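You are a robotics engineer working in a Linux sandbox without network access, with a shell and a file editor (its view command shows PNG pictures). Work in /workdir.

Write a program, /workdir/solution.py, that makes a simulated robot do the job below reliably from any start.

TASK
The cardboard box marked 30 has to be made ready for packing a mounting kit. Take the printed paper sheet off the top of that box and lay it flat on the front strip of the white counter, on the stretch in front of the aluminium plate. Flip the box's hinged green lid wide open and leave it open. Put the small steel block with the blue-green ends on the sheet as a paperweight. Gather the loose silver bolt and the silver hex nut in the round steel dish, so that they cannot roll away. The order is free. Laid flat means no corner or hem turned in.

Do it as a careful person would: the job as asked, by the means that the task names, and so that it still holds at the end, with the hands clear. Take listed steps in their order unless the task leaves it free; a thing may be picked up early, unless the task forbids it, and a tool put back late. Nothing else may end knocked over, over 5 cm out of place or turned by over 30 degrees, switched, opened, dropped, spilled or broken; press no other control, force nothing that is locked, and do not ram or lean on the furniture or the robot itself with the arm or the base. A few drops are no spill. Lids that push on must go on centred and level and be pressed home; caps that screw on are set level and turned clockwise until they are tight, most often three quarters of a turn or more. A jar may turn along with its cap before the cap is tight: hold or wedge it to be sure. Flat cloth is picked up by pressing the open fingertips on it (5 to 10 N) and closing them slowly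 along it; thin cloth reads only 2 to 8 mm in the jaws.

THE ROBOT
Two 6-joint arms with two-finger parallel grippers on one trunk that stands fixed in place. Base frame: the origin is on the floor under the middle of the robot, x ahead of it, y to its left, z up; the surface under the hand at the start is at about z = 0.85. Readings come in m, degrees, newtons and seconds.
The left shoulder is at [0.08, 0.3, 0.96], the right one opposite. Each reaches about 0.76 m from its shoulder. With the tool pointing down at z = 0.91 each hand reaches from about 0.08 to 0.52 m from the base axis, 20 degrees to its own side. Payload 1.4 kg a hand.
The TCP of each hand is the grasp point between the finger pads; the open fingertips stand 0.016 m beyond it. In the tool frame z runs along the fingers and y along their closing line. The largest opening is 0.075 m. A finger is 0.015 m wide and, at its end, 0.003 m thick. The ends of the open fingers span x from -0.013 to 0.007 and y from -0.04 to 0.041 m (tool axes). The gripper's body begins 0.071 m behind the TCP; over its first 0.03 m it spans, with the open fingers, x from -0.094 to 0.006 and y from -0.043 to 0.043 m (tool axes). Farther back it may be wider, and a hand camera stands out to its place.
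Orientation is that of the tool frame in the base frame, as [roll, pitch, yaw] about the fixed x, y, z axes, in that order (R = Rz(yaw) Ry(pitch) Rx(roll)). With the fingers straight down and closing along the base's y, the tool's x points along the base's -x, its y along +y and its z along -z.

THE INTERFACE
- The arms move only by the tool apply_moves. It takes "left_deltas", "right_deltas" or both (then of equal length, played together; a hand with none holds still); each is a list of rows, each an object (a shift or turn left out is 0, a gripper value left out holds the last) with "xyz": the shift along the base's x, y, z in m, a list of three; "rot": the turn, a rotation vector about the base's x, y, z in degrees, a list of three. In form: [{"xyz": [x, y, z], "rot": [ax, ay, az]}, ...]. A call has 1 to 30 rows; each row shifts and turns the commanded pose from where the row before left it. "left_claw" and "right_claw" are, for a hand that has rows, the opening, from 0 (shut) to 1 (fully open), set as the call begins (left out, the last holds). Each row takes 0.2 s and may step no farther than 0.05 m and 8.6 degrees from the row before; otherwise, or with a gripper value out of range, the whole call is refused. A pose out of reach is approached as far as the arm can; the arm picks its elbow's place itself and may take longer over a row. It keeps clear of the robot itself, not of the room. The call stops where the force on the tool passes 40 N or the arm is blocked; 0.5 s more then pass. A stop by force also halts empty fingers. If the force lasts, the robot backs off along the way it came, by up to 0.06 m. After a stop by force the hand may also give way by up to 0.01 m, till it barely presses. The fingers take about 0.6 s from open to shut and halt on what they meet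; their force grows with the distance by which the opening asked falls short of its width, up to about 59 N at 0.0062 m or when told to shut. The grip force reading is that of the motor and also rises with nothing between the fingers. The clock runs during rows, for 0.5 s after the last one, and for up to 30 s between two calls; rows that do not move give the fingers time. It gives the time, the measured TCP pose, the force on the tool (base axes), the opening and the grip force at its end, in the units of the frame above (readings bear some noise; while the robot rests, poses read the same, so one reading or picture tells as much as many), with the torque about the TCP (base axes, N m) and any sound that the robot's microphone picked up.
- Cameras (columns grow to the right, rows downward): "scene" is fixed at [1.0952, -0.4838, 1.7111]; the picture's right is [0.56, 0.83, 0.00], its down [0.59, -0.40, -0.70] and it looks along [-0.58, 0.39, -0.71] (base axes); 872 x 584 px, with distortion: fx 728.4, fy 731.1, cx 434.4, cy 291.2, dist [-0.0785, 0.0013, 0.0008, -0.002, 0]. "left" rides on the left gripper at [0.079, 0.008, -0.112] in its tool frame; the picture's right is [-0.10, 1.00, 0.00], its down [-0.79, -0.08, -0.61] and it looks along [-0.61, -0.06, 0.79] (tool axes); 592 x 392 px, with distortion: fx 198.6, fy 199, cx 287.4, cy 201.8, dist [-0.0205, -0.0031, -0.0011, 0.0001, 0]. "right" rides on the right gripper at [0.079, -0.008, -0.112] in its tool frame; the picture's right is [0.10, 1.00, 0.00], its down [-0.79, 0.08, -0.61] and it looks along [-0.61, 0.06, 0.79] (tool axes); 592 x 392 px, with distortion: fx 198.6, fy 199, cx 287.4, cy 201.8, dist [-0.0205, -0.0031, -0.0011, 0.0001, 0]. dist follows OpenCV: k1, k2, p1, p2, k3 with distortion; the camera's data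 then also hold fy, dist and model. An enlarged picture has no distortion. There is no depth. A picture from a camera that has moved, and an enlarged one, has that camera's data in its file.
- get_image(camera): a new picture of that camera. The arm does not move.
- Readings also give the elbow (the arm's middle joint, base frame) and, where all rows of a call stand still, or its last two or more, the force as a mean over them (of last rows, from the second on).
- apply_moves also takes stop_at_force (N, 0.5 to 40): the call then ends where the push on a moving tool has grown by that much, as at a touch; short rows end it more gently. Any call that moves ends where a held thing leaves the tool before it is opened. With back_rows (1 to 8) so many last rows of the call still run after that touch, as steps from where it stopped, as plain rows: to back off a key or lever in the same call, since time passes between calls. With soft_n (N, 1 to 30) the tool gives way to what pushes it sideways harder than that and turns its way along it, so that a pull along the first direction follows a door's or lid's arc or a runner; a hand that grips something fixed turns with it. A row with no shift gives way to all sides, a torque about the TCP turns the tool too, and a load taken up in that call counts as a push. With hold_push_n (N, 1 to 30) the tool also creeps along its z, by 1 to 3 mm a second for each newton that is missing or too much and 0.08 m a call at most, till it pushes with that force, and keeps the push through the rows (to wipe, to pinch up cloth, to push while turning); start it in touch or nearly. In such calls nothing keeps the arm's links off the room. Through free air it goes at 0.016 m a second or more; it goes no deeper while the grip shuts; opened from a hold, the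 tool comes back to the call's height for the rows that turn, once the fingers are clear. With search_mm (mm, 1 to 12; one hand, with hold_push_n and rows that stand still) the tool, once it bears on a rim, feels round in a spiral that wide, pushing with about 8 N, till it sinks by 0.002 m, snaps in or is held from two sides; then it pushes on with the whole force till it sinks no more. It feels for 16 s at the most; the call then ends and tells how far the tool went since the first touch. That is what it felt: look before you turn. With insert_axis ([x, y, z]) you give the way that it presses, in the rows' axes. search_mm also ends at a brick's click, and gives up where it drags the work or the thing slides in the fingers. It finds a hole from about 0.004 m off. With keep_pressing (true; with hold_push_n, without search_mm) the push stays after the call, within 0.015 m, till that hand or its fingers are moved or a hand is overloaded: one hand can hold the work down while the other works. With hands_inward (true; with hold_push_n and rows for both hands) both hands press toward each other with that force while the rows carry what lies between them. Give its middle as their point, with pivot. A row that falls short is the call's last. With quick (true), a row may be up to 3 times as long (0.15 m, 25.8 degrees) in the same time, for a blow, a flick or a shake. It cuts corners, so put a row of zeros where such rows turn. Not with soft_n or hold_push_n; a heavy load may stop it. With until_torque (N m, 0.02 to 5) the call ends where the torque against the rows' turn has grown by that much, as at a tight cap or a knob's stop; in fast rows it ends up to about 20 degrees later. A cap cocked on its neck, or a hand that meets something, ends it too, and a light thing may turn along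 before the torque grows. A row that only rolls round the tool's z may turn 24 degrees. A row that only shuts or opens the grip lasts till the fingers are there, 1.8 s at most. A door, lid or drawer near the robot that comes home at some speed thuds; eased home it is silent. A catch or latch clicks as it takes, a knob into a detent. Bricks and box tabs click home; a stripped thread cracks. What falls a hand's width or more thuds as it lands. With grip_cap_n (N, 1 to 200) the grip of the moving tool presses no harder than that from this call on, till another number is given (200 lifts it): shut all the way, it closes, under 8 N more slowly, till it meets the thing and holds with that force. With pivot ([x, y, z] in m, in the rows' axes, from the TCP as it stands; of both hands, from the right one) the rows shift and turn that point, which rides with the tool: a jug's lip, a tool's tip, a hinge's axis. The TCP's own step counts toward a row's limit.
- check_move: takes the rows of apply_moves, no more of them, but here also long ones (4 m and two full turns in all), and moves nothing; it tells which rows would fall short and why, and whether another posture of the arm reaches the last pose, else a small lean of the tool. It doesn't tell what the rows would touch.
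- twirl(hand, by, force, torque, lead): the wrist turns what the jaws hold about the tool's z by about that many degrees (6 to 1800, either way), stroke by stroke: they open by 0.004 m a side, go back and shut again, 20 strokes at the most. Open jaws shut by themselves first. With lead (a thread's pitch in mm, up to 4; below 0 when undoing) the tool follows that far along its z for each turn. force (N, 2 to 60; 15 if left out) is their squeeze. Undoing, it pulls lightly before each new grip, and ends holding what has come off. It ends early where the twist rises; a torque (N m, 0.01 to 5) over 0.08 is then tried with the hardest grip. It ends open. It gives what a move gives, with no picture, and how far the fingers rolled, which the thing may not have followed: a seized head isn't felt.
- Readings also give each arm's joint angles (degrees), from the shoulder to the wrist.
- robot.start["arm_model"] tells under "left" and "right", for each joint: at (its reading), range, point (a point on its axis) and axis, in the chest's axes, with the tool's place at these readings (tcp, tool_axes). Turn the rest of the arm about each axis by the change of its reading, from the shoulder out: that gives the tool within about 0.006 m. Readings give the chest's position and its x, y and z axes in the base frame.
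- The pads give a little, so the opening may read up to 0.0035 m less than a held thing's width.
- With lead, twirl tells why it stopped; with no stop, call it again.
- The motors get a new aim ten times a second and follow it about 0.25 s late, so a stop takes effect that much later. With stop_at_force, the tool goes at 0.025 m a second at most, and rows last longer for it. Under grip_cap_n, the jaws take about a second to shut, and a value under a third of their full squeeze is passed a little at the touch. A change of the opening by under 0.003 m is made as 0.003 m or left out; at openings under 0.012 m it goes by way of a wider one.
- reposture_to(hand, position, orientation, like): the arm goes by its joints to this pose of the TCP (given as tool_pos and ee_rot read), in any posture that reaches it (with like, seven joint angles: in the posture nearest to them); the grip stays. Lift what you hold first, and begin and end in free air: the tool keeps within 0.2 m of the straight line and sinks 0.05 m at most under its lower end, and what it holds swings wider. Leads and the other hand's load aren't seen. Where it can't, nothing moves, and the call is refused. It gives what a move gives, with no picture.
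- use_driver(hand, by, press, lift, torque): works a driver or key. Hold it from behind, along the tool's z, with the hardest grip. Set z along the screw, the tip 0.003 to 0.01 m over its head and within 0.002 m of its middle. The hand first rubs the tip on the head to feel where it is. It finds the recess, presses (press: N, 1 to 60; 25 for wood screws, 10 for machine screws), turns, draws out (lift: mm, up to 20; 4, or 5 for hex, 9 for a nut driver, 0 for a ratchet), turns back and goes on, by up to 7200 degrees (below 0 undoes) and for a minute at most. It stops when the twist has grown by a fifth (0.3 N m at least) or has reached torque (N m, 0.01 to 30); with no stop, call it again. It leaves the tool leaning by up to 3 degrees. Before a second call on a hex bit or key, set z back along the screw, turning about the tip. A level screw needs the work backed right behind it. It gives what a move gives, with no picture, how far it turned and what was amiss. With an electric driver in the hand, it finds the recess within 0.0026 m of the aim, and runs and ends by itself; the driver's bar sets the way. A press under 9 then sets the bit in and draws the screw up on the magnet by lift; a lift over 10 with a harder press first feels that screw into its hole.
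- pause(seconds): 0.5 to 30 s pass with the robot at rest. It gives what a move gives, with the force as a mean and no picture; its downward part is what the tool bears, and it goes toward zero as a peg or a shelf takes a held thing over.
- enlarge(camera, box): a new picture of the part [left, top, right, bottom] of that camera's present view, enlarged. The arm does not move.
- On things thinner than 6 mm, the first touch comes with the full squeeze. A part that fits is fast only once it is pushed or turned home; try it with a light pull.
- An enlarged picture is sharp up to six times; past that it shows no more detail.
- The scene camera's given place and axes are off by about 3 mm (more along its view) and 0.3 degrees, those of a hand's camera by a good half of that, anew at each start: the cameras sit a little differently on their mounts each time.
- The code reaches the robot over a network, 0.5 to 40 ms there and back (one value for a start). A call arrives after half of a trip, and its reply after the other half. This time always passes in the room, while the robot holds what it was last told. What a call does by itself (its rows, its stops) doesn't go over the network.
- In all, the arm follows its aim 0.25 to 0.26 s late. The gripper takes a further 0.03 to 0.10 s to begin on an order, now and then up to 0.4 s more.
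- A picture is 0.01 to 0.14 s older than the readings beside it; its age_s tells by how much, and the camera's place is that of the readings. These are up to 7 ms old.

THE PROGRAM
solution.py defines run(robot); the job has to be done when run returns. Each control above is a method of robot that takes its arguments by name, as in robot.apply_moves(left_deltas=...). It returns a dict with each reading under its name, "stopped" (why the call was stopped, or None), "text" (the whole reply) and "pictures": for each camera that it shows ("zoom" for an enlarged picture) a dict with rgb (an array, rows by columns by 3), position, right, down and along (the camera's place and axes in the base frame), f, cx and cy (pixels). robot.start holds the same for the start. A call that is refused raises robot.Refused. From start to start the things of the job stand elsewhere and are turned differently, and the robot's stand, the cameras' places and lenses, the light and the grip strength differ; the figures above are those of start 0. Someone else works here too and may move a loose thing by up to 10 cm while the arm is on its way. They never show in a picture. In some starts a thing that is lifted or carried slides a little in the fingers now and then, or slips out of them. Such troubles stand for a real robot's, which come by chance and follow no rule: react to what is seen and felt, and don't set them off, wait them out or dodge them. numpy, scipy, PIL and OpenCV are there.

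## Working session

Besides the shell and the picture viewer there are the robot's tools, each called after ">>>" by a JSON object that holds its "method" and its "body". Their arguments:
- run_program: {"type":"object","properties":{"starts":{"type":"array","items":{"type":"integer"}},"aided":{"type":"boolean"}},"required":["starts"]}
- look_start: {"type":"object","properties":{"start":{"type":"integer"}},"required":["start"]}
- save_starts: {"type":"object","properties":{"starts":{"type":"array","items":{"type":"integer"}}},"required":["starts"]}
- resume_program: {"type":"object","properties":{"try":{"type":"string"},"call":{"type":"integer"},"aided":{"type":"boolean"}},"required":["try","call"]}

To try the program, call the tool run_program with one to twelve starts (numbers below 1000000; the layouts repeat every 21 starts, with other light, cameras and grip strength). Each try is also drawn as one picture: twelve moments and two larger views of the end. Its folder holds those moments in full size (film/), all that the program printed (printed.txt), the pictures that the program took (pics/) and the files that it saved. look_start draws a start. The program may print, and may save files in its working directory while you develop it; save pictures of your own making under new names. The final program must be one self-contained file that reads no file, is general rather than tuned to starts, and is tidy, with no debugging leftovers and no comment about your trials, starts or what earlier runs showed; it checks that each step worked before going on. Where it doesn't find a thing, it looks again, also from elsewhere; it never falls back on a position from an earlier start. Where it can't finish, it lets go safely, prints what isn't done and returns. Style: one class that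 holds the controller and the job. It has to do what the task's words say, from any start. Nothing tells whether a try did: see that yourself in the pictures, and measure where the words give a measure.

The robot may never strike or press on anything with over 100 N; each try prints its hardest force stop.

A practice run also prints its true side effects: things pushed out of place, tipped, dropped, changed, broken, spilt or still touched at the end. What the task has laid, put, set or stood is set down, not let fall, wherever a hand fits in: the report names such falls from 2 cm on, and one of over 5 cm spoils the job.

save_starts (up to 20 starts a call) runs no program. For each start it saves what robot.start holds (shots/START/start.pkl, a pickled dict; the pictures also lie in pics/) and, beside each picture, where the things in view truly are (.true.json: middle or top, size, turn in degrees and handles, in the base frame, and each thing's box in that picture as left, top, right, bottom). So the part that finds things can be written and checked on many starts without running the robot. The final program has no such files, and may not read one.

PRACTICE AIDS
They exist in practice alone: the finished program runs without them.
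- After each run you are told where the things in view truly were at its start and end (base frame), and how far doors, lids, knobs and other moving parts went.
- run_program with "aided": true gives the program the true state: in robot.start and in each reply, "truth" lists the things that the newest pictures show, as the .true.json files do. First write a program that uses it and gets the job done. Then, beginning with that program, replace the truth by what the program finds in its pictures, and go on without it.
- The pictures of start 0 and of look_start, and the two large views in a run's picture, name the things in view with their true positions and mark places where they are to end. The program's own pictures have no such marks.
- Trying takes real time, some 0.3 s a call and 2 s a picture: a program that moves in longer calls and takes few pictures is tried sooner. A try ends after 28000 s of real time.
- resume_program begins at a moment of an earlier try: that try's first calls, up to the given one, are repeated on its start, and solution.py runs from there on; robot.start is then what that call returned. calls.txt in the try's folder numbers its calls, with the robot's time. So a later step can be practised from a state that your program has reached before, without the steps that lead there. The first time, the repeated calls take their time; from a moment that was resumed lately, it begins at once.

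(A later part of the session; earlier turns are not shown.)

```bash
cd /workdir && wc -l job.py devjob.py && cat job.py
```

```text
  833 job.py
   66 devjob.py
  899 total
"""Make the box marked 30 ready for packing: bolt and nut into the dish, sheet onto the counter,
lid wide open, block onto the sheet.

Poses are 4 x 4 matrices in the base frame, in metres; angles are in degrees. A thing's own x axis
points away from the robot when it stands square to it.
"""
from functools import partial
from types import SimpleNamespace

import cv2
import numpy as np
from scipy import ndimage
from scipy.spatial.transform import Rotation

HANDS = ("left", "right")
SIDE = {"left": 1, "right": -1}
MOTORS = [0, 1, 3, 4, 5, 6]
TRIES = 5

AHEAD, LEFT, UP = np.eye(3)
FULL = 0.075
TIP = np.array([0.0, 0.0, 0.016])
PINCH = np.array([0.0, 0.0, 0.012])

COUNTER = 0.85
RIM = 0.892
BOX_TOP = 0.917
BOX_DEPTH = 0.111
SHEET_DEPTH, SHEET_WIDTH = 0.107, 0.165
OVERHANG = 0.038


# ---------------------------------------------------------------------------------------- geometry

def turn(axis, degrees):
    """Rotation matrices about an axis."""
    return Rotation.from_rotvec(np.multiply.outer(np.ravel(degrees), axis), degrees=True).as_matrix().reshape(
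        np.shape(degrees) + (3, 3))


def attitude(yaw, pitch, roll=0.0, lean=0.0):
    """Tool axes: fingers pitched from straight down toward the bearing yaw, leant sideways, and rolled."""
    return turn(UP, yaw) @ turn(AHEAD, lean) @ turn(-LEFT, pitch) @ np.diag([-1, 1, -1]) @ turn(UP, roll)


def frame(place=(0, 0, 0), axes=np.eye(3), anchor=(0, 0, 0)):
    """Poses with these axes whose own point anchor lies at place."""
    origin = place - axes @ anchor
    pose = np.zeros(origin.shape[:-1] + (4, 4))
    pose[..., :3, :3], pose[..., :3, 3], pose[..., 3, 3] = axes, origin, 1
    return pose


def moved(pose, shift=(0, 0, 0), spin=np.eye(3)):
    """Poses shifted along the base's axes and turned on the spot."""
    return frame(pose[..., :3, 3] + shift, spin @ pose[..., :3, :3])


def outside(pose, points):
    """Points of a pose's own frame, in the base frame."""
    return np.asarray(points) @ pose[:3, :3].T + pose[:3, 3]


def inside(pose, points):
    """Points of the base frame, in a pose's own frame."""
    return (np.asarray(points) - pose[:3, 3]) @ pose[:3, :3]


def heading(pose):
    return np.degrees(np.arctan2(pose[1, 0], pose[0, 0]))


def apart(pose, other):
    """The level distance between two poses."""
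    return np.linalg.norm(pose[:2, 3] - other[:2, 3])


def lattice(*ranges):
    """All combinations of the given values, one to a row."""
    return np.stack(np.meshgrid(*ranges, indexing="ij"), -1).reshape(-1, len(ranges)).astype(float)


def fingers(opening):
    """Points on the two fingers, in the tool frame."""
    across, through, back = lattice(np.linspace(0, 1, 4), [0, 1], [0, 0.1, 0.25, 0.5, 0.75, 1]).T
    finger = np.column_stack([0.005 - across * (0.011 + 0.083 * back ** 1.2),
                              opening / 2 + through * (0.003 + 0.02 * back), TIP[2] - 0.081 * back])
    return finger, finger * [1, -1, 1]


def standing(places, axes, opening):
    """Tool poses that pinch at these places, with the lowest fingertip as high as they are."""
    lowest = ((np.vstack(fingers(opening)) - PINCH) @ axes[..., 2, :, None]).min(-2)
    return frame(places - lowest * UP, axes, PINCH)


CIRCLE = turn(UP, np.arange(0, 360, 15))[:, :, 0]
PALM = lattice(np.linspace(-0.094, 0.006, 5), np.linspace(-0.043, 0.043, 4), [-0.071, -0.1])
HAND_CAMERA = np.vstack([lattice([0.096], [-0.03, 0.03], [-0.099]), lattice([0.06, 0.11], [-0.03, 0.03], [-0.12])])
WRIST = np.vstack([0.042 * CIRCLE[::3] + [-0.044, 0, z] for z in (-0.14, -0.19)])


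# ---------------------------------------------------------------------------- what things look like

def artwork(width, height, bars, discs=()):
    """Log brightness of a printed face, a pixel to the millimetre, from bars and discs of some darkness."""
    ink = np.zeros((4 * height, 4 * width), np.float32)
    for left, top, right, bottom, darkness in bars:
        ink[round(4 * top):round(4 * bottom), round(4 * left):round(4 * right)] = darkness
    for column, row, radius, darkness in discs:
        cv2.circle(ink, (round(4 * column), round(4 * row)), round(4 * radius), darkness, -1)
    return np.log(1 - cv2.resize(ink, (width, height), interpolation=cv2.INTER_AREA))


SHEET_PRINT = artwork(165, 107, [
    (8.5, 8, 35.5, 13.5, .36), (38.5, 8, 52.5, 13.5, .36), (55.5, 8, 80.5, 13.5, .36), (83, 8, 106.5, 13.5, .36),
    (121.5, 9, 156.5, 13, .2), (8.5, 19.75, 157, 20.5, .7), (8.5, 91.5, 121, 95, .15),
    (13.25, 38.25, 77, 49.25, .7), (23.25, 49, 67.25, 67.75, .7), (13.75, 38.75, 76.5, 48.75, .08),
    (23.75, 48, 66.75, 67.25, .08), (34.25, 49.75, 56.25, 67.75, .7), (34.75, 50.25, 55.75, 68, 0),
    (37, 52.5, 53.5, 76, .65), (12, 75.75, 78, 76.5, .7), (11, 76.5, 77, 80, .1),
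    (110, 28.5, 140, 32.5, .3), (110, 34, 143.5, 38, .3), (110, 46.5, 147, 50.5, .3),
    (110, 52.5, 144.5, 56.5, .3), (110, 65, 149, 69, .3), (110, 71, 155, 75, .3)],
    [(102.5, 33.2, 4.5, .55), (102.5, 51.5, 4.5, .55), (102.5, 69.7, 4.5, .55)])
FRONT_PRINT = artwork(168, 61, [
    (0, 0, 45.5, 61, .6), (45.5, 0, 47.5, 61, .2), (13.5, 9, 33.5, 16, .45), (9, 27, 37.5, 44.5, .15),
    (9, 30.5, 18, 41, .45), (22, 27, 24, 44.5, .6), (28, 30.5, 34, 41, .6), (56, 12.5, 93, 20.5, .27),
    (97, 12.5, 132, 20.5, .27), (55.5, 26.5, 132.5, 31, .12), (56, 45.5, 104.5, 51.5, .15),
    (121, 38, 161.5, 56.5, -.08), (123.5, 39, 157.5, 52, .25), (125, 52, 156, 55, .15)])
LID_PRINT = artwork(180, 123, [(6, 6, 174, 117, .6), (45, 68, 135, 78, .35), (49, 88.5, 131, 93.5, .45)],
                    [(90, 38.5, 17, .15), (90, 38.5, 15.75, .6), (85.5, 38.5, 5, .25), (94.5, 38.5, 5, .25)])
BOX_FRONT = frame([-BOX_DEPTH / 2, 0, -0.0305], turn(LEFT, -90))

# The height of a part's middle, its convex pieces, the yaws in which it looks different, the width
# at which it is gripped and the opening with which the fingers come down round it.
PARTS = {
    "nut": SimpleNamespace(
        middle=0.004, pieces=[np.vstack([0.0086 * CIRCLE + z * UP for z in (-0.004, 0.004)])],
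        yaws=[0], width=0.017, opening=0.045),
    "bolt": SimpleNamespace(
        middle=0.007, pieces=[lattice([-0.029, 0.022], [-0.004, 0.004], [-0.004, 0.003]),
                              lattice([0.022, 0.029], [-0.0075, 0.0075], [-0.005, 0.008])],
        yaws=range(0, 360, 5), width=0.010, opening=0.04),
    "block": SimpleNamespace(
        middle=0.010, pieces=[lattice([-0.018, 0.018], [-0.0235, 0.0235], [-0.002, 0.009]),
                              lattice([-0.0235, 0.0235], [-0.016, 0.016], [-0.008, 0.007])],
        yaws=range(0, 180, 5), width=0.047, opening=FULL),
}
# Half the length, half the width and the height of what the hands have to keep clear of.
BULK = {"nut": (0.009, 0.009, 0.008), "bolt": (0.029, 0.008, 0.017), "block": (0.025, 0.024, 0.019),
        "box": (BOX_DEPTH / 2, 0.084, BOX_TOP - COUNTER)}


# ------------------------------------------------------------------------------------------- vision

def lens(picture):
    """The 3 x 4 projection of a picture."""
    inner = [[picture["f"], 0, picture["cx"]], [0, picture["f"], picture["cy"]], [0, 0, 1]]
    axes = np.array([picture["right"], picture["down"], picture["along"]])
    return inner @ np.column_stack([axes, -axes @ picture["position"]])


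def project(projection, points):
    spots = np.asarray(points) @ projection[:, :3].T + projection[:, 3]
    return spots[..., :2] / np.maximum(spots[..., 2:], 1e-3)


def develop(rgb, projection, hidden):
    """A view: brightness, sharp edges and tint of a picture, each blank where it is hidden."""
    rgb = rgb.astype(np.float32) + 10
    grey = np.log(rgb.mean(2))
    bright = grey >= np.percentile(grey, 70)
    steps = [125 * cv2.Sobel(cv2.GaussianBlur(grey, (0, 0), 0.8), -1, *order) for order in ((1, 0), (0, 1))]
    floor = max(16, 4 * np.median(np.hypot(*steps)[bright]))
    edges = np.float32(cv2.Canny(*np.int16(steps), floor, 2 * floor, L2gradient=True) > 0)
    edges = np.minimum(1, 2.5 * cv2.GaussianBlur(edges, (0, 0), 0.7))
    tint = np.log(cv2.GaussianBlur(rgb, (0, 0), 1) / np.median(rgb[bright], 0))
    grey[hidden] = edges[hidden] = tint[hidden] = np.nan
    return SimpleNamespace(grey=grey, edges=edges, tint=tint, projection=projection,
                           eye=-np.linalg.solve(projection[:, :3], projection[:, 3]))


def rectify(image, view, pose, shape, grain):
    """The x-y plane of a pose as a picture with x up and y to the left; NaN where it is not seen."""
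    rows, columns = shape
    grid = grain * np.array([[0, -1, (rows - 1) / 2], [-1, 0, (columns - 1) / 2], [0, 0, 0], [0, 0, 1 / grain]])
    return cv2.warpPerspective(image, view.projection @ pose @ grid, (columns, rows),
                               flags=cv2.INTER_LINEAR | cv2.WARP_INVERSE_MAP, borderValue=[np.nan] * 3)


def peak(scores, pose, grain):
    """The highest score in a rectified map round a pose, and the pose at which it lies."""
    offset = (np.array(scores.shape) - 1) / 2 - np.unravel_index(scores.argmax(), scores.shape)
    return scores.max(), pose @ frame([*(grain * offset), 0])


def slopes(image, blur, cap=0.25):
    """Smoothed gradients, capped so that no single strong edge rules."""
    steps = np.dstack([cv2.Sobel(image, -1, *order, ksize=1) for order in ((1, 0), (0, 1))])
    steps = cv2.GaussianBlur(np.nan_to_num(steps, copy=False), (0, 0), blur)
    return steps / np.sqrt(np.square(steps).sum(2, keepdims=True) + np.float32(cap / blur) ** 2)


def fit(view, faces, spread, rounds):
    """How well faces(parameters), pairs of a print and its pose, can be made to match a view, and by what parameters."""
    random, spread = np.random.default_rng(0), np.array(spread, float)
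    mean, scatter = 0 * spread, np.diag(spread ** 2)

    def likeness(parameters):
        seen = [slopes(rectify(view.grey, view, pose, art.shape, 0.001), blur) for art, pose in faces(parameters)]
        return np.mean([np.vdot(a, b) / np.sqrt(np.vdot(a, a) * np.vdot(b, b) + 1e-6) for a, b in zip(seen, models)])

    for blur in np.geomspace(5, 1.2, rounds):
        models = [slopes(art, blur) for art, _ in faces(mean)]
        tries = random.multivariate_normal(mean, scatter, 20 * len(spread))
        scores = [likeness(each) - 0.002 * np.sum((each / spread) ** 2) for each in tries]
        best = tries[np.argsort(scores)[-len(tries) // 6:]]
        scatter = 0.3 * scatter + 0.7 * (best - mean).T @ (best - mean) / len(best)
        mean = best.mean(0)
    return likeness(mean), mean


def spot_print(view, art, centre, radius):
    """Score and pose of a print that lies level near a centre."""
    model = slopes(cv2.resize(art, None, fx=0.5, fy=0.5, interpolation=cv2.INTER_AREA), 1.5)
    shape, found = np.add(model.shape[:2], 2 * int(radius / 0.002)), []
    for level in frame(centre, turn(UP, np.arange(0, 360, 6))):
        seen = slopes(rectify(view.grey, view, level, shape, 0.002), 1.5) + np.float32(0.03)
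        found.append(peak(cv2.matchTemplate(seen, model, cv2.TM_CCORR_NORMED), level, 0.002))
    rough = max(found, key=lambda each: each[0])[1]

    def placed(change):
        return moved(rough, [*change[:2], 0], turn(UP, change[2]))

    score, change = fit(view, lambda change: [(art, placed(change))], [0.002, 0.002, 2], 8)
    return score, placed(change)


def spot_rim(view, centre, radius, scales):
    """Score and pose of the dish's round rim near a centre."""
    level, span = frame([*centre[:2], RIM]), 2 * int(radius / 0.0015) + 121
    steps = slopes(rectify(view.grey, view, level, (span, span), 0.0015), 0.7, 0.06) @ [1, 1j]
    seen = np.float32(np.dstack([(steps ** 2).real, (steps ** 2).imag]))
    offsets, found = np.add.outer(1j * np.arange(-60, 61), np.arange(-60, 61)), []
    for scale in scales:
        ring = np.exp(2j * np.angle(offsets) - (np.abs(offsets) - 49 * scale) ** 2 / 2)
        model = np.float32(np.dstack([ring.real, ring.imag]) / np.abs(ring).sum())
        found.append(peak(cv2.matchTemplate(seen, model, cv2.TM_CCORR), level, 0.0015))
    return max(found, key=lambda each: each[0])


def spot_part(view, kind, centre, radius, scales):
    """Scores and poses, best first, of shapes like a part's on plain ground near a centre."""
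    part, grain = PARTS[kind], 0.001 if radius < 0.1 else 0.0015
    level = frame([*centre[:2], COUNTER + part.middle])
    size = 2 * int((1.5 * np.abs(np.vstack(part.pieces)).max() + 0.014) / grain) + 1
    span = 2 * int(radius / grain) + size
    edges = np.nan_to_num(rectify(view.edges, view, level, (2 * span, 2 * span), grain / 2)) > 0.4
    edges = cv2.morphologyEx(np.uint8(edges), cv2.MORPH_CLOSE, np.ones((round(0.007 / grain) | 1,) * 2))
    gaps = ndimage.label(1 - edges)[0]
    solid = edges | (np.bincount(gaps.ravel())[gaps] * (grain / 2) ** 2 < 4 * BULK[kind][0] * BULK[kind][1])
    solid = cv2.resize(np.float32(solid), (span, span), interpolation=cv2.INTER_AREA)

    eye, tried, maps = view.eye - level[:3, 3], lattice(part.yaws, scales), []
    for yaw, scale in tried:
        shape = np.zeros((size, size), np.uint8)
        for piece in part.pieces:
            rays = scale * piece @ turn(UP, yaw).T - eye
            pixels = size // 2 - (eye - rays * eye[2] / rays[:, 2:])[:, 1::-1] / grain
            cv2.fillConvexPoly(shape, cv2.convexHull(np.int32(8 * pixels + 0.5)), 1, shift=3)
        away = grain * cv2.distanceTransform(1 - shape, cv2.DIST_L2, 3)
        border = (away > grain) & (away < 0.008)
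        maps.append(cv2.matchTemplate(solid, np.float32(shape / shape.sum() - 1.5 * border / border.sum()), cv2.TM_CCORR))
    scores, choices, found = np.max(maps, 0), np.argmax(maps, 0), []
    for row, column in np.argwhere((scores == ndimage.maximum_filter(scores, size // 2)) & (scores > 0.2)):
        shift = grain * np.array([len(scores) // 2 - row, len(scores) // 2 - column, 0])
        pose = moved(level, shift, turn(UP, tried[choices[row, column], 0]))
        tint = np.nan_to_num(rectify(view.tint, view, moved(pose, 0.005 * UP), (50, 50), 0.001))
        teal = np.maximum(0, tint[..., 1:].min(2) - tint[..., 0] - 0.3)
        if (teal.mean() > 0.02) == (kind == "block"):
            sideways = teal[12:-12, np.r_[:8, -8:0]].sum() > teal[np.r_[:8, -8:0], 12:-12].sum()
            found.append((scores[row, column], moved(pose, spin=turn(UP, 90 * (sideways and kind == "block")))))
    return sorted(found, key=lambda each: -each[0])


def hinged(box, angle):
    """The lid's pose at an angle: origin on the hinge, free edge along -x, outer side along z."""
    return box @ frame([BOX_DEPTH / 2, 0, 0], turn(LEFT, angle))


def lid_angle(view, box):
    """How far the lid stands open."""
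    raise NotImplementedError


# ------------------------------------------------------------------------------------------ the job

class Job:
    """The controller and the job. A step that goes wrong raises RuntimeError and is begun afresh."""

    def __init__(self, robot):
< truncated lines 305-543 >
... = fit(view, faces, [0.01, 0.01, 0.008, 2.5, 2.5, 2.5], 24)
        if score < 0.45:
            raise RuntimeError("the box is not where it was")
        self.correct(hand, *change(parameters))

    # --- picking and placing

    def bearing(self, hand, places):
        """The direction in which places lie from a shoulder."""
        offset = places - np.add(self.robot.start["arm_model"][hand]["point"][0], self.now["chest position"])
        return np.degrees(np.arctan2(offset[..., 1], offset[..., 0]))

    def plan_drops(self, hand, kind, grasps, goals):
        """For each grasp, the cost and pose of the best way to set the part down; goals: x, y, z, cost."""
        index, goal, twist = lattice(range(len(grasps)), range(len(goals)), (0, -25, 25)).astype(int).T
        places = goals[goal, :3]
        swing = turn(UP, self.bearing(hand, places) - self.bearing(hand, grasps[index, :3, 3]) + twist)
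        drops = standing(places, swing @ grasps[index, :3, :3], PARTS[kind].width)
        costs = self.rate(hand, [drops, moved(drops, 0.06 * UP)], PARTS[kind].width + 0.012, [kind], BULK[kind][0])
        costs = (costs + goals[goal, 3] + 0.1 * np.abs(twist)).reshape(len(grasps), -1)
        return costs.min(1), drops.reshape(len(grasps), -1, 4, 4)[range(len(grasps)), costs.argmin(1)]

    def plan_grasp(self, kind, goals):
        """The hand and pose with which a part is best picked up and taken to one of the goals."""
        thing, opening = self.things[kind], PARTS[kind].opening
        yaws = {"nut": range(0, 360, 15), "bolt": np.add.outer((0, 180), range(-24, 25, 12)).ravel(),
                "block": range(0, 360, 90)}[kind]
        yaw, pitch, lean = lattice(yaws, range(0, 45, 5), range(-30, 31, 10) if kind == "bolt" else [0]).T
        grasps = standing(np.array([*thing[:2, 3], COUNTER]), attitude(heading(thing) + yaw, pitch, 0, lean), opening)
        askew = np.abs((yaw + 90) % 180 - 90) * {"nut": 0, "bolt": 0.7, "block": 0.2}[kind]
        plans = []
        for hand in HANDS:
            costs = self.rate(hand, [grasps, moved(grasps, 0.07 * UP), moved(grasps, 0.015 * AHEAD)], opening, [kind])
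            costs += pitch + 1.2 * np.abs(lean) + askew
            costs += 0.05 * np.abs((heading(thing) + yaw - self.bearing(hand, thing[:3, 3]) + 180) % 360 - 180)
            options = [index for index in np.argsort(costs)[:60] if costs[index] < np.inf]
            if options:
                costs = costs[options] + self.plan_drops(hand, kind, grasps[options], goals)[0]
                plans.append((costs.min(), hand, grasps[options[costs.argmin()]]))
        if not plans or min(plans)[0] == np.inf:
            raise RuntimeError(f"no hand can take the {kind} to its place")
        return min(plans)[1:]

    def pick(self, kind, goals):
        """Pick a part up so that it can be taken to one of the goals; return the hand that holds it."""
        hand, grasp = self.plan_grasp(kind, goals)
        part, yaw = PARTS[kind], heading(self.things[kind])

        def aim_again(radius):
            if not self.sight(hand, kind, self.things[kind][:3, 3], radius):
                raise RuntimeError(f"the {kind} is not where it was")
            period = 90 if kind == "block" else 180
            twist = (kind != "nut") * ((heading(self.things[kind]) - yaw + period / 2) % period - period / 2)
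            if abs(twist) > 20:
                raise RuntimeError(f"the {kind} has been turned")
            return standing(np.array([*self.things[kind][:2, 3], COUNTER]), turn(UP, twist) @ grasp[:3, :3], part.opening)

        self.travel(hand, moved(grasp, 0.07 * UP), part.opening)
        self.follow(hand, [moved(grasp, 0.03 * UP)])
        lag = (self.aim[hand] - self.pose(hand))[:3, 3] * [1, 1, 0]
        goal = aim_again(0.04)
        for _ in range(4):
            self.follow(hand, [moved(goal, lag + 0.035 * UP), moved(goal, lag + 0.012 * UP)], 0.012)
            self.touch(hand, 0.045)
            self.correct(hand, (goal - self.pose(hand))[2, 3] * UP)
            lag = (self.aim[hand] - self.pose(hand))[:3, 3] * [1, 1, 0]
            goal = aim_again(0.035)
            miss = (goal - self.pose(hand))[:3, 3] @ turn(UP, heading(goal))
            if abs(miss[0]) < (0.003 if kind == "nut" else 0.006) and abs(miss[1]) < 0.006:
                break
            self.nudge(hand, 0.035 * UP, 0.012)
        self.grip(hand, part.width + 0.01)
        if kind == "block":
            self.settle(hand, moved(self.pose(hand), 0.005 * UP))
        else:
            self.nudge(hand, -0.005 * UP)
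        self.held[hand] = kind
        self.grip(hand, 0)
        self.nudge(hand, 0.035 * UP)
        self.check_hold(hand)
        return hand

    def check_hold(self, hand):
        kind = self.held[hand]
        if self.now[hand + "_opening"] < (0.5 * PARTS[kind].width if kind in PARTS else 0.0004):
            raise RuntimeError(f"the {kind} is not between the fingers")

    def carry(self, hand, goals, height):
        """Take the held part to height above the best of the goals; return the pose in which it is to be set down."""
        costs, drops = self.plan_drops(hand, self.held[hand], self.aim[hand][None], goals)
        if costs[0] == np.inf:
            raise RuntimeError(f"the place for the {self.held[hand]} is out of reach")
        self.travel(hand, moved(drops[0], height * UP), margin=0.018)
        self.check_hold(hand)
        return drops[0]

    def set_down(self, hand, drop):
        """Lower the held part until it rests, and let it go."""
        self.follow(hand, [moved(drop, 0.015 * UP)], 0.012)
        self.touch(hand, 0.05)
        self.check_hold(hand)
        kind, pose = self.held.pop(hand), self.pose(hand)
        self.things[kind] = frame([*outside(pose, PINCH)[:2], COUNTER + PARTS[kind].middle], turn(UP, heading(pose)))
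        self.grip(hand, self.now[hand + "_opening"] + 0.012)
        self.nudge(hand, 0.045 * UP)

    # --- bolt and nut

    def stowed(self, kind):
        return apart(self.find("dish"), self.find(kind)) < 0.06

    def stow(self, kind):
        def goals():
            offsets = np.vstack([[0, 0, 0], 0.026 * CIRCLE[::4]])
            places = [*self.things["dish"][:2, 3], COUNTER + 0.002] + offsets
            return np.column_stack([places, 200 * np.linalg.norm(offsets, axis=1)])

        hand = self.pick(kind, goals())
        drop = self.carry(hand, goals(), RIM - COUNTER + 0.014)
        before = self.things["dish"]
        if not self.sight(hand, "dish", before[:3, 3], 0.13):
            raise RuntimeError("the dish is not where it was")
        if apart(before, self.things["dish"]) > 0.008:
            drop = self.carry(hand, goals(), RIM - COUNTER + 0.014)
        self.set_down(hand, drop)

    # --- sheet

    def box_hand(self):
        return "left" if self.things["box"][1, 3] > 0 else "right"

    def at_box(self, hand, place, pitch, anchor=TIP, yaw=10):
        """The pose, with one finger above the other, that puts a point of the tool at a place of the box's frame."""
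        return self.things["box"] @ frame(np.array(place), attitude(-yaw * SIDE[hand], pitch, 90 * SIDE[hand]), anchor)

    def sheet_laid(self):
        sheet = self.find("sheet")
        x, y, _ = inside(self.bench, outside(sheet, lattice([-1, 1], [-1, 1], [0]) * [SHEET_DEPTH / 2, SHEET_WIDTH / 2, 0])).T
        return sheet[2, 3] < COUNTER + 0.01 and x.min() > -0.36 and x.max() < -0.115 and -0.18 < y.mean() < 0.05

    def plan_layout(self, hand):
        """The cost and the tool's pose for laying the sheet on the freest spot in front of the plate."""
        x, y, yaw = lattice(np.arange(-0.29, -0.185, 0.01), np.arange(-0.09, 0.021, 0.01), (0, 12, 24)).T
        centres = outside(self.bench, np.column_stack([x, y, 0 * x])) * [1, 1, 0] + COUNTER * UP
        axes = self.bench[:3, :3] @ attitude(-yaw * SIDE[hand], 55, 90 * SIDE[hand])
        grips = centres + turn(UP, heading(self.bench) + (10 - yaw) * SIDE[hand]) @ [-0.032, 0, 0.02]
        poses = frame(grips, axes, TIP)
        swept = lattice(np.linspace(-0.06, 0.13, 20), np.linspace(-0.09, 0.09, 19), [0]) @ self.bench[:3, :3].T
        crowded = self.relief(centres[:, None] + swept, ["box"]).max(1)
        costs = self.rate(hand, [poses, moved(poses, -0.04 * AHEAD)], 0.02) + 20000 * crowded
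        costs += 200 * np.hypot(x + 0.22, y + 0.02) + 0.3 * np.abs(yaw - 10)
        return costs.min(), poses[costs.argmin()]

    def overhang(self, hand):
        """Look at the sheet on the box and return how far its edge juts out in front."""
        view = self.look(hand, self.things["sheet"][:3, 3], 0.1)
        score, sheet = spot_print(view, SHEET_PRINT, self.things["sheet"][:3, 3], 0.04)
        if score < 0.45:
            raise RuntimeError("the sheet is not where it was")
        self.things["sheet"] = sheet
        return -BOX_DEPTH / 2 - inside(self.things["box"], outside(sheet, [-SHEET_DEPTH / 2, 0, 0]))[0]

    def slide_sheet(self, hand):
        """Stroke the sheet forward with the upper finger's pad until its edge can be gripped."""
        pad, front = TIP + FULL / 2 * SIDE[hand] * LEFT, -BOX_DEPTH / 2
        lane = inside(self.things["box"], self.things["sheet"][:3, 3])[1]

        def above(depth, height):
            return self.at_box(hand, [front + depth, lane, height], 42, pad)

        self.travel(hand, above(-0.03, 0.06), FULL)
        self.follow(hand, [above(0, 0.04)])
        self.align(hand, [(SHEET_PRINT, self.things["sheet"])])
        for _ in range(6):
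            missing = OVERHANG - self.overhang(hand)
            if missing < 0.006:
                return
            self.settle(hand, above(0.04, 0.025))
            self.nudge(hand, (0.002 - inside(self.things["box"], outside(self.pose(hand), pad))[2] - 0.008) * UP)
            self.touch(hand, 0.02)
            depth = inside(self.things["box"], outside(self.pose(hand), pad))[0] - front
            self.nudge(hand, -min(missing, depth - 0.017) * self.things["box"][:3, 0], 0.005)
            self.nudge(hand, 0.045 * UP)
            self.follow(hand, [above(0, 0.04)])
        raise RuntimeError("the sheet does not slide")

    def lay_sheet(self):
        self.find("block")
        hand = self.box_hand()
        cost, layout = self.plan_layout(hand)
        self.slide_sheet(hand)

        def by_edge(depth, height, pitch=78):
            edge = inside(self.things["box"], outside(self.things["sheet"], [-SHEET_DEPTH / 2, 0, 0]))
            return self.at_box(hand, [edge[0] + depth, edge[1], height], pitch)

        self.follow(hand, [by_edge(-0.03, 0.02, 50), by_edge(-0.02, 0.0)], opening=FULL)
        self.grip(hand, 0.036)
        self.align(hand)
        self.settle(hand, by_edge(-0.01, -0.002))
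        lag = (self.aim[hand] - self.pose(hand))[:3, 3]
        self.follow(hand, [moved(by_edge(0.02, -0.002), lag)], 0.008)
        self.held[hand] = "sheet"
        self.grip(hand, 0)
        self.check_hold(hand)
        self.follow(hand, [by_edge(0.01, 0.012), by_edge(-0.05, 0.008), by_edge(-0.09, -0.012, 68)], 0.01)
        self.settle(hand, layout, 0.005, 0.01)
        self.check_hold(hand)
        del self.held[hand]
        self.things["sheet"] = frame([*outside(layout, TIP)[:2], COUNTER] + 0.032 * AHEAD)
        loose = self.aim[hand] @ frame(0.011 * SIDE[hand] * LEFT)
        self.follow(hand, [loose] * 3, opening=0.022)
        steep = moved(loose, -0.01 * AHEAD, turn(loose[:3, 0] * SIDE[hand], 25))
        self.follow(hand, [steep, moved(steep, -0.035 * AHEAD)], 0.01)

    # --- lid

    def see_lid(self, hand):
        box = self.things["box"]
        return lid_angle(self.look(hand, outside(box, [0, 0, 0.01]), 0.15), box)

    def lid_open(self):
        box = self.things["box"]
        return lid_angle(self.look("scene", outside(box, [0.05, 0, 0]), 0.17), box) > 140

    def open_lid(self):
        hand = self.box_hand()
        lane = 0.035

        def round_hinge(angle, radius, pitch):
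            place = inside(self.things["box"], outside(hinged(self.things["box"], angle), [-radius, lane, 0]))
            return self.at_box(hand, place, pitch, yaw=12)

        self.travel(hand, round_hinge(15, 0.17, 70), 0)
        self.follow(hand, [round_hinge(1, 0.15, 80)])
        self.align(hand)
        angle = self.see_lid(hand)
        if angle < 20:
            self.settle(hand, round_hinge(angle - 4, 0.125, 80))
            lag = (self.aim[hand] - self.pose(hand))[:3, 3]
            self.follow(hand, [moved(round_hinge(angle - 4.5, 0.106, 80), lag)], 0.004)
            self.follow(hand, [moved(round_hinge(a, 0.104, 80), lag) for a in np.arange(angle, 41, 4)], 0.003)
            self.follow(hand, [round_hinge(42, 0.14, 80), round_hinge(25, 0.16, 80), round_hinge(5, 0.155, 80)], 0.01)
            self.align(hand)
            angle = self.see_lid(hand)
            if angle < 20:
                raise RuntimeError("the fingertip did not catch the lid")
        self.settle(hand, round_hinge(min(angle - 10, 25) / 2.5, 0.135, 85))
        self.follow(hand, [round_hinge(*each) for each in (
            (min(angle - 10, 25) / 2, 0.085, 85), (25, 0.08, 85), (45, 0.075, 85), (70, 0.07, 85), (90, 0.065, 85),
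            (110, 0.06, 80), (125, 0.055, 75), (140, 0.045, 68), (149, 0.04, 62))], 0.008)
        self.nudge(hand, [-0.02, 0, 0.04])

    # --- block

    def sheet_weighted(self):
        x, y, _ = np.abs(inside(self.find("sheet"), self.find("block")[:3, 3]))
        return self.things["sheet"][2, 3] < COUNTER + 0.01 and x < 0.025 and y < 0.05

    def weight_sheet(self):
        goals = np.array([[*self.things["sheet"][:2, 3], COUNTER + 0.005, 0]])
        hand = self.pick("block", goals)
        self.set_down(hand, self.carry(hand, goals, 0.03))

    # --- the whole job

    def achieve(self, done, act):
        """Act until a fresh look shows that a step is done; tell whether it is."""
        for attempt in range(TRIES + 1):
            try:
                self.withdraw()
                if self.bench is None:
                    self.bench = self.find("box")
                if done():
                    return True
                if attempt < TRIES:
                    act()
            except (RuntimeError, self.robot.Refused) as trouble:
                print(f"Starting a step afresh: {trouble}.")
        return False

    def steps(self):
        return [("the bolt is not in the dish", partial(self.stowed, "bolt"), partial(self.stow, "bolt")),
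                ("the nut is not in the dish", partial(self.stowed, "nut"), partial(self.stow, "nut")),
                ("the sheet does not lie in front of the plate", self.sheet_laid, self.lay_sheet),
                ("the lid is not wide open", self.lid_open, self.open_lid),
                ("the block is not on the sheet", self.sheet_weighted, self.weight_sheet)]

    def run(self):
        for _, done, act in self.steps():
            self.achieve(done, act)


def run(robot):
    Job(robot).run()
```

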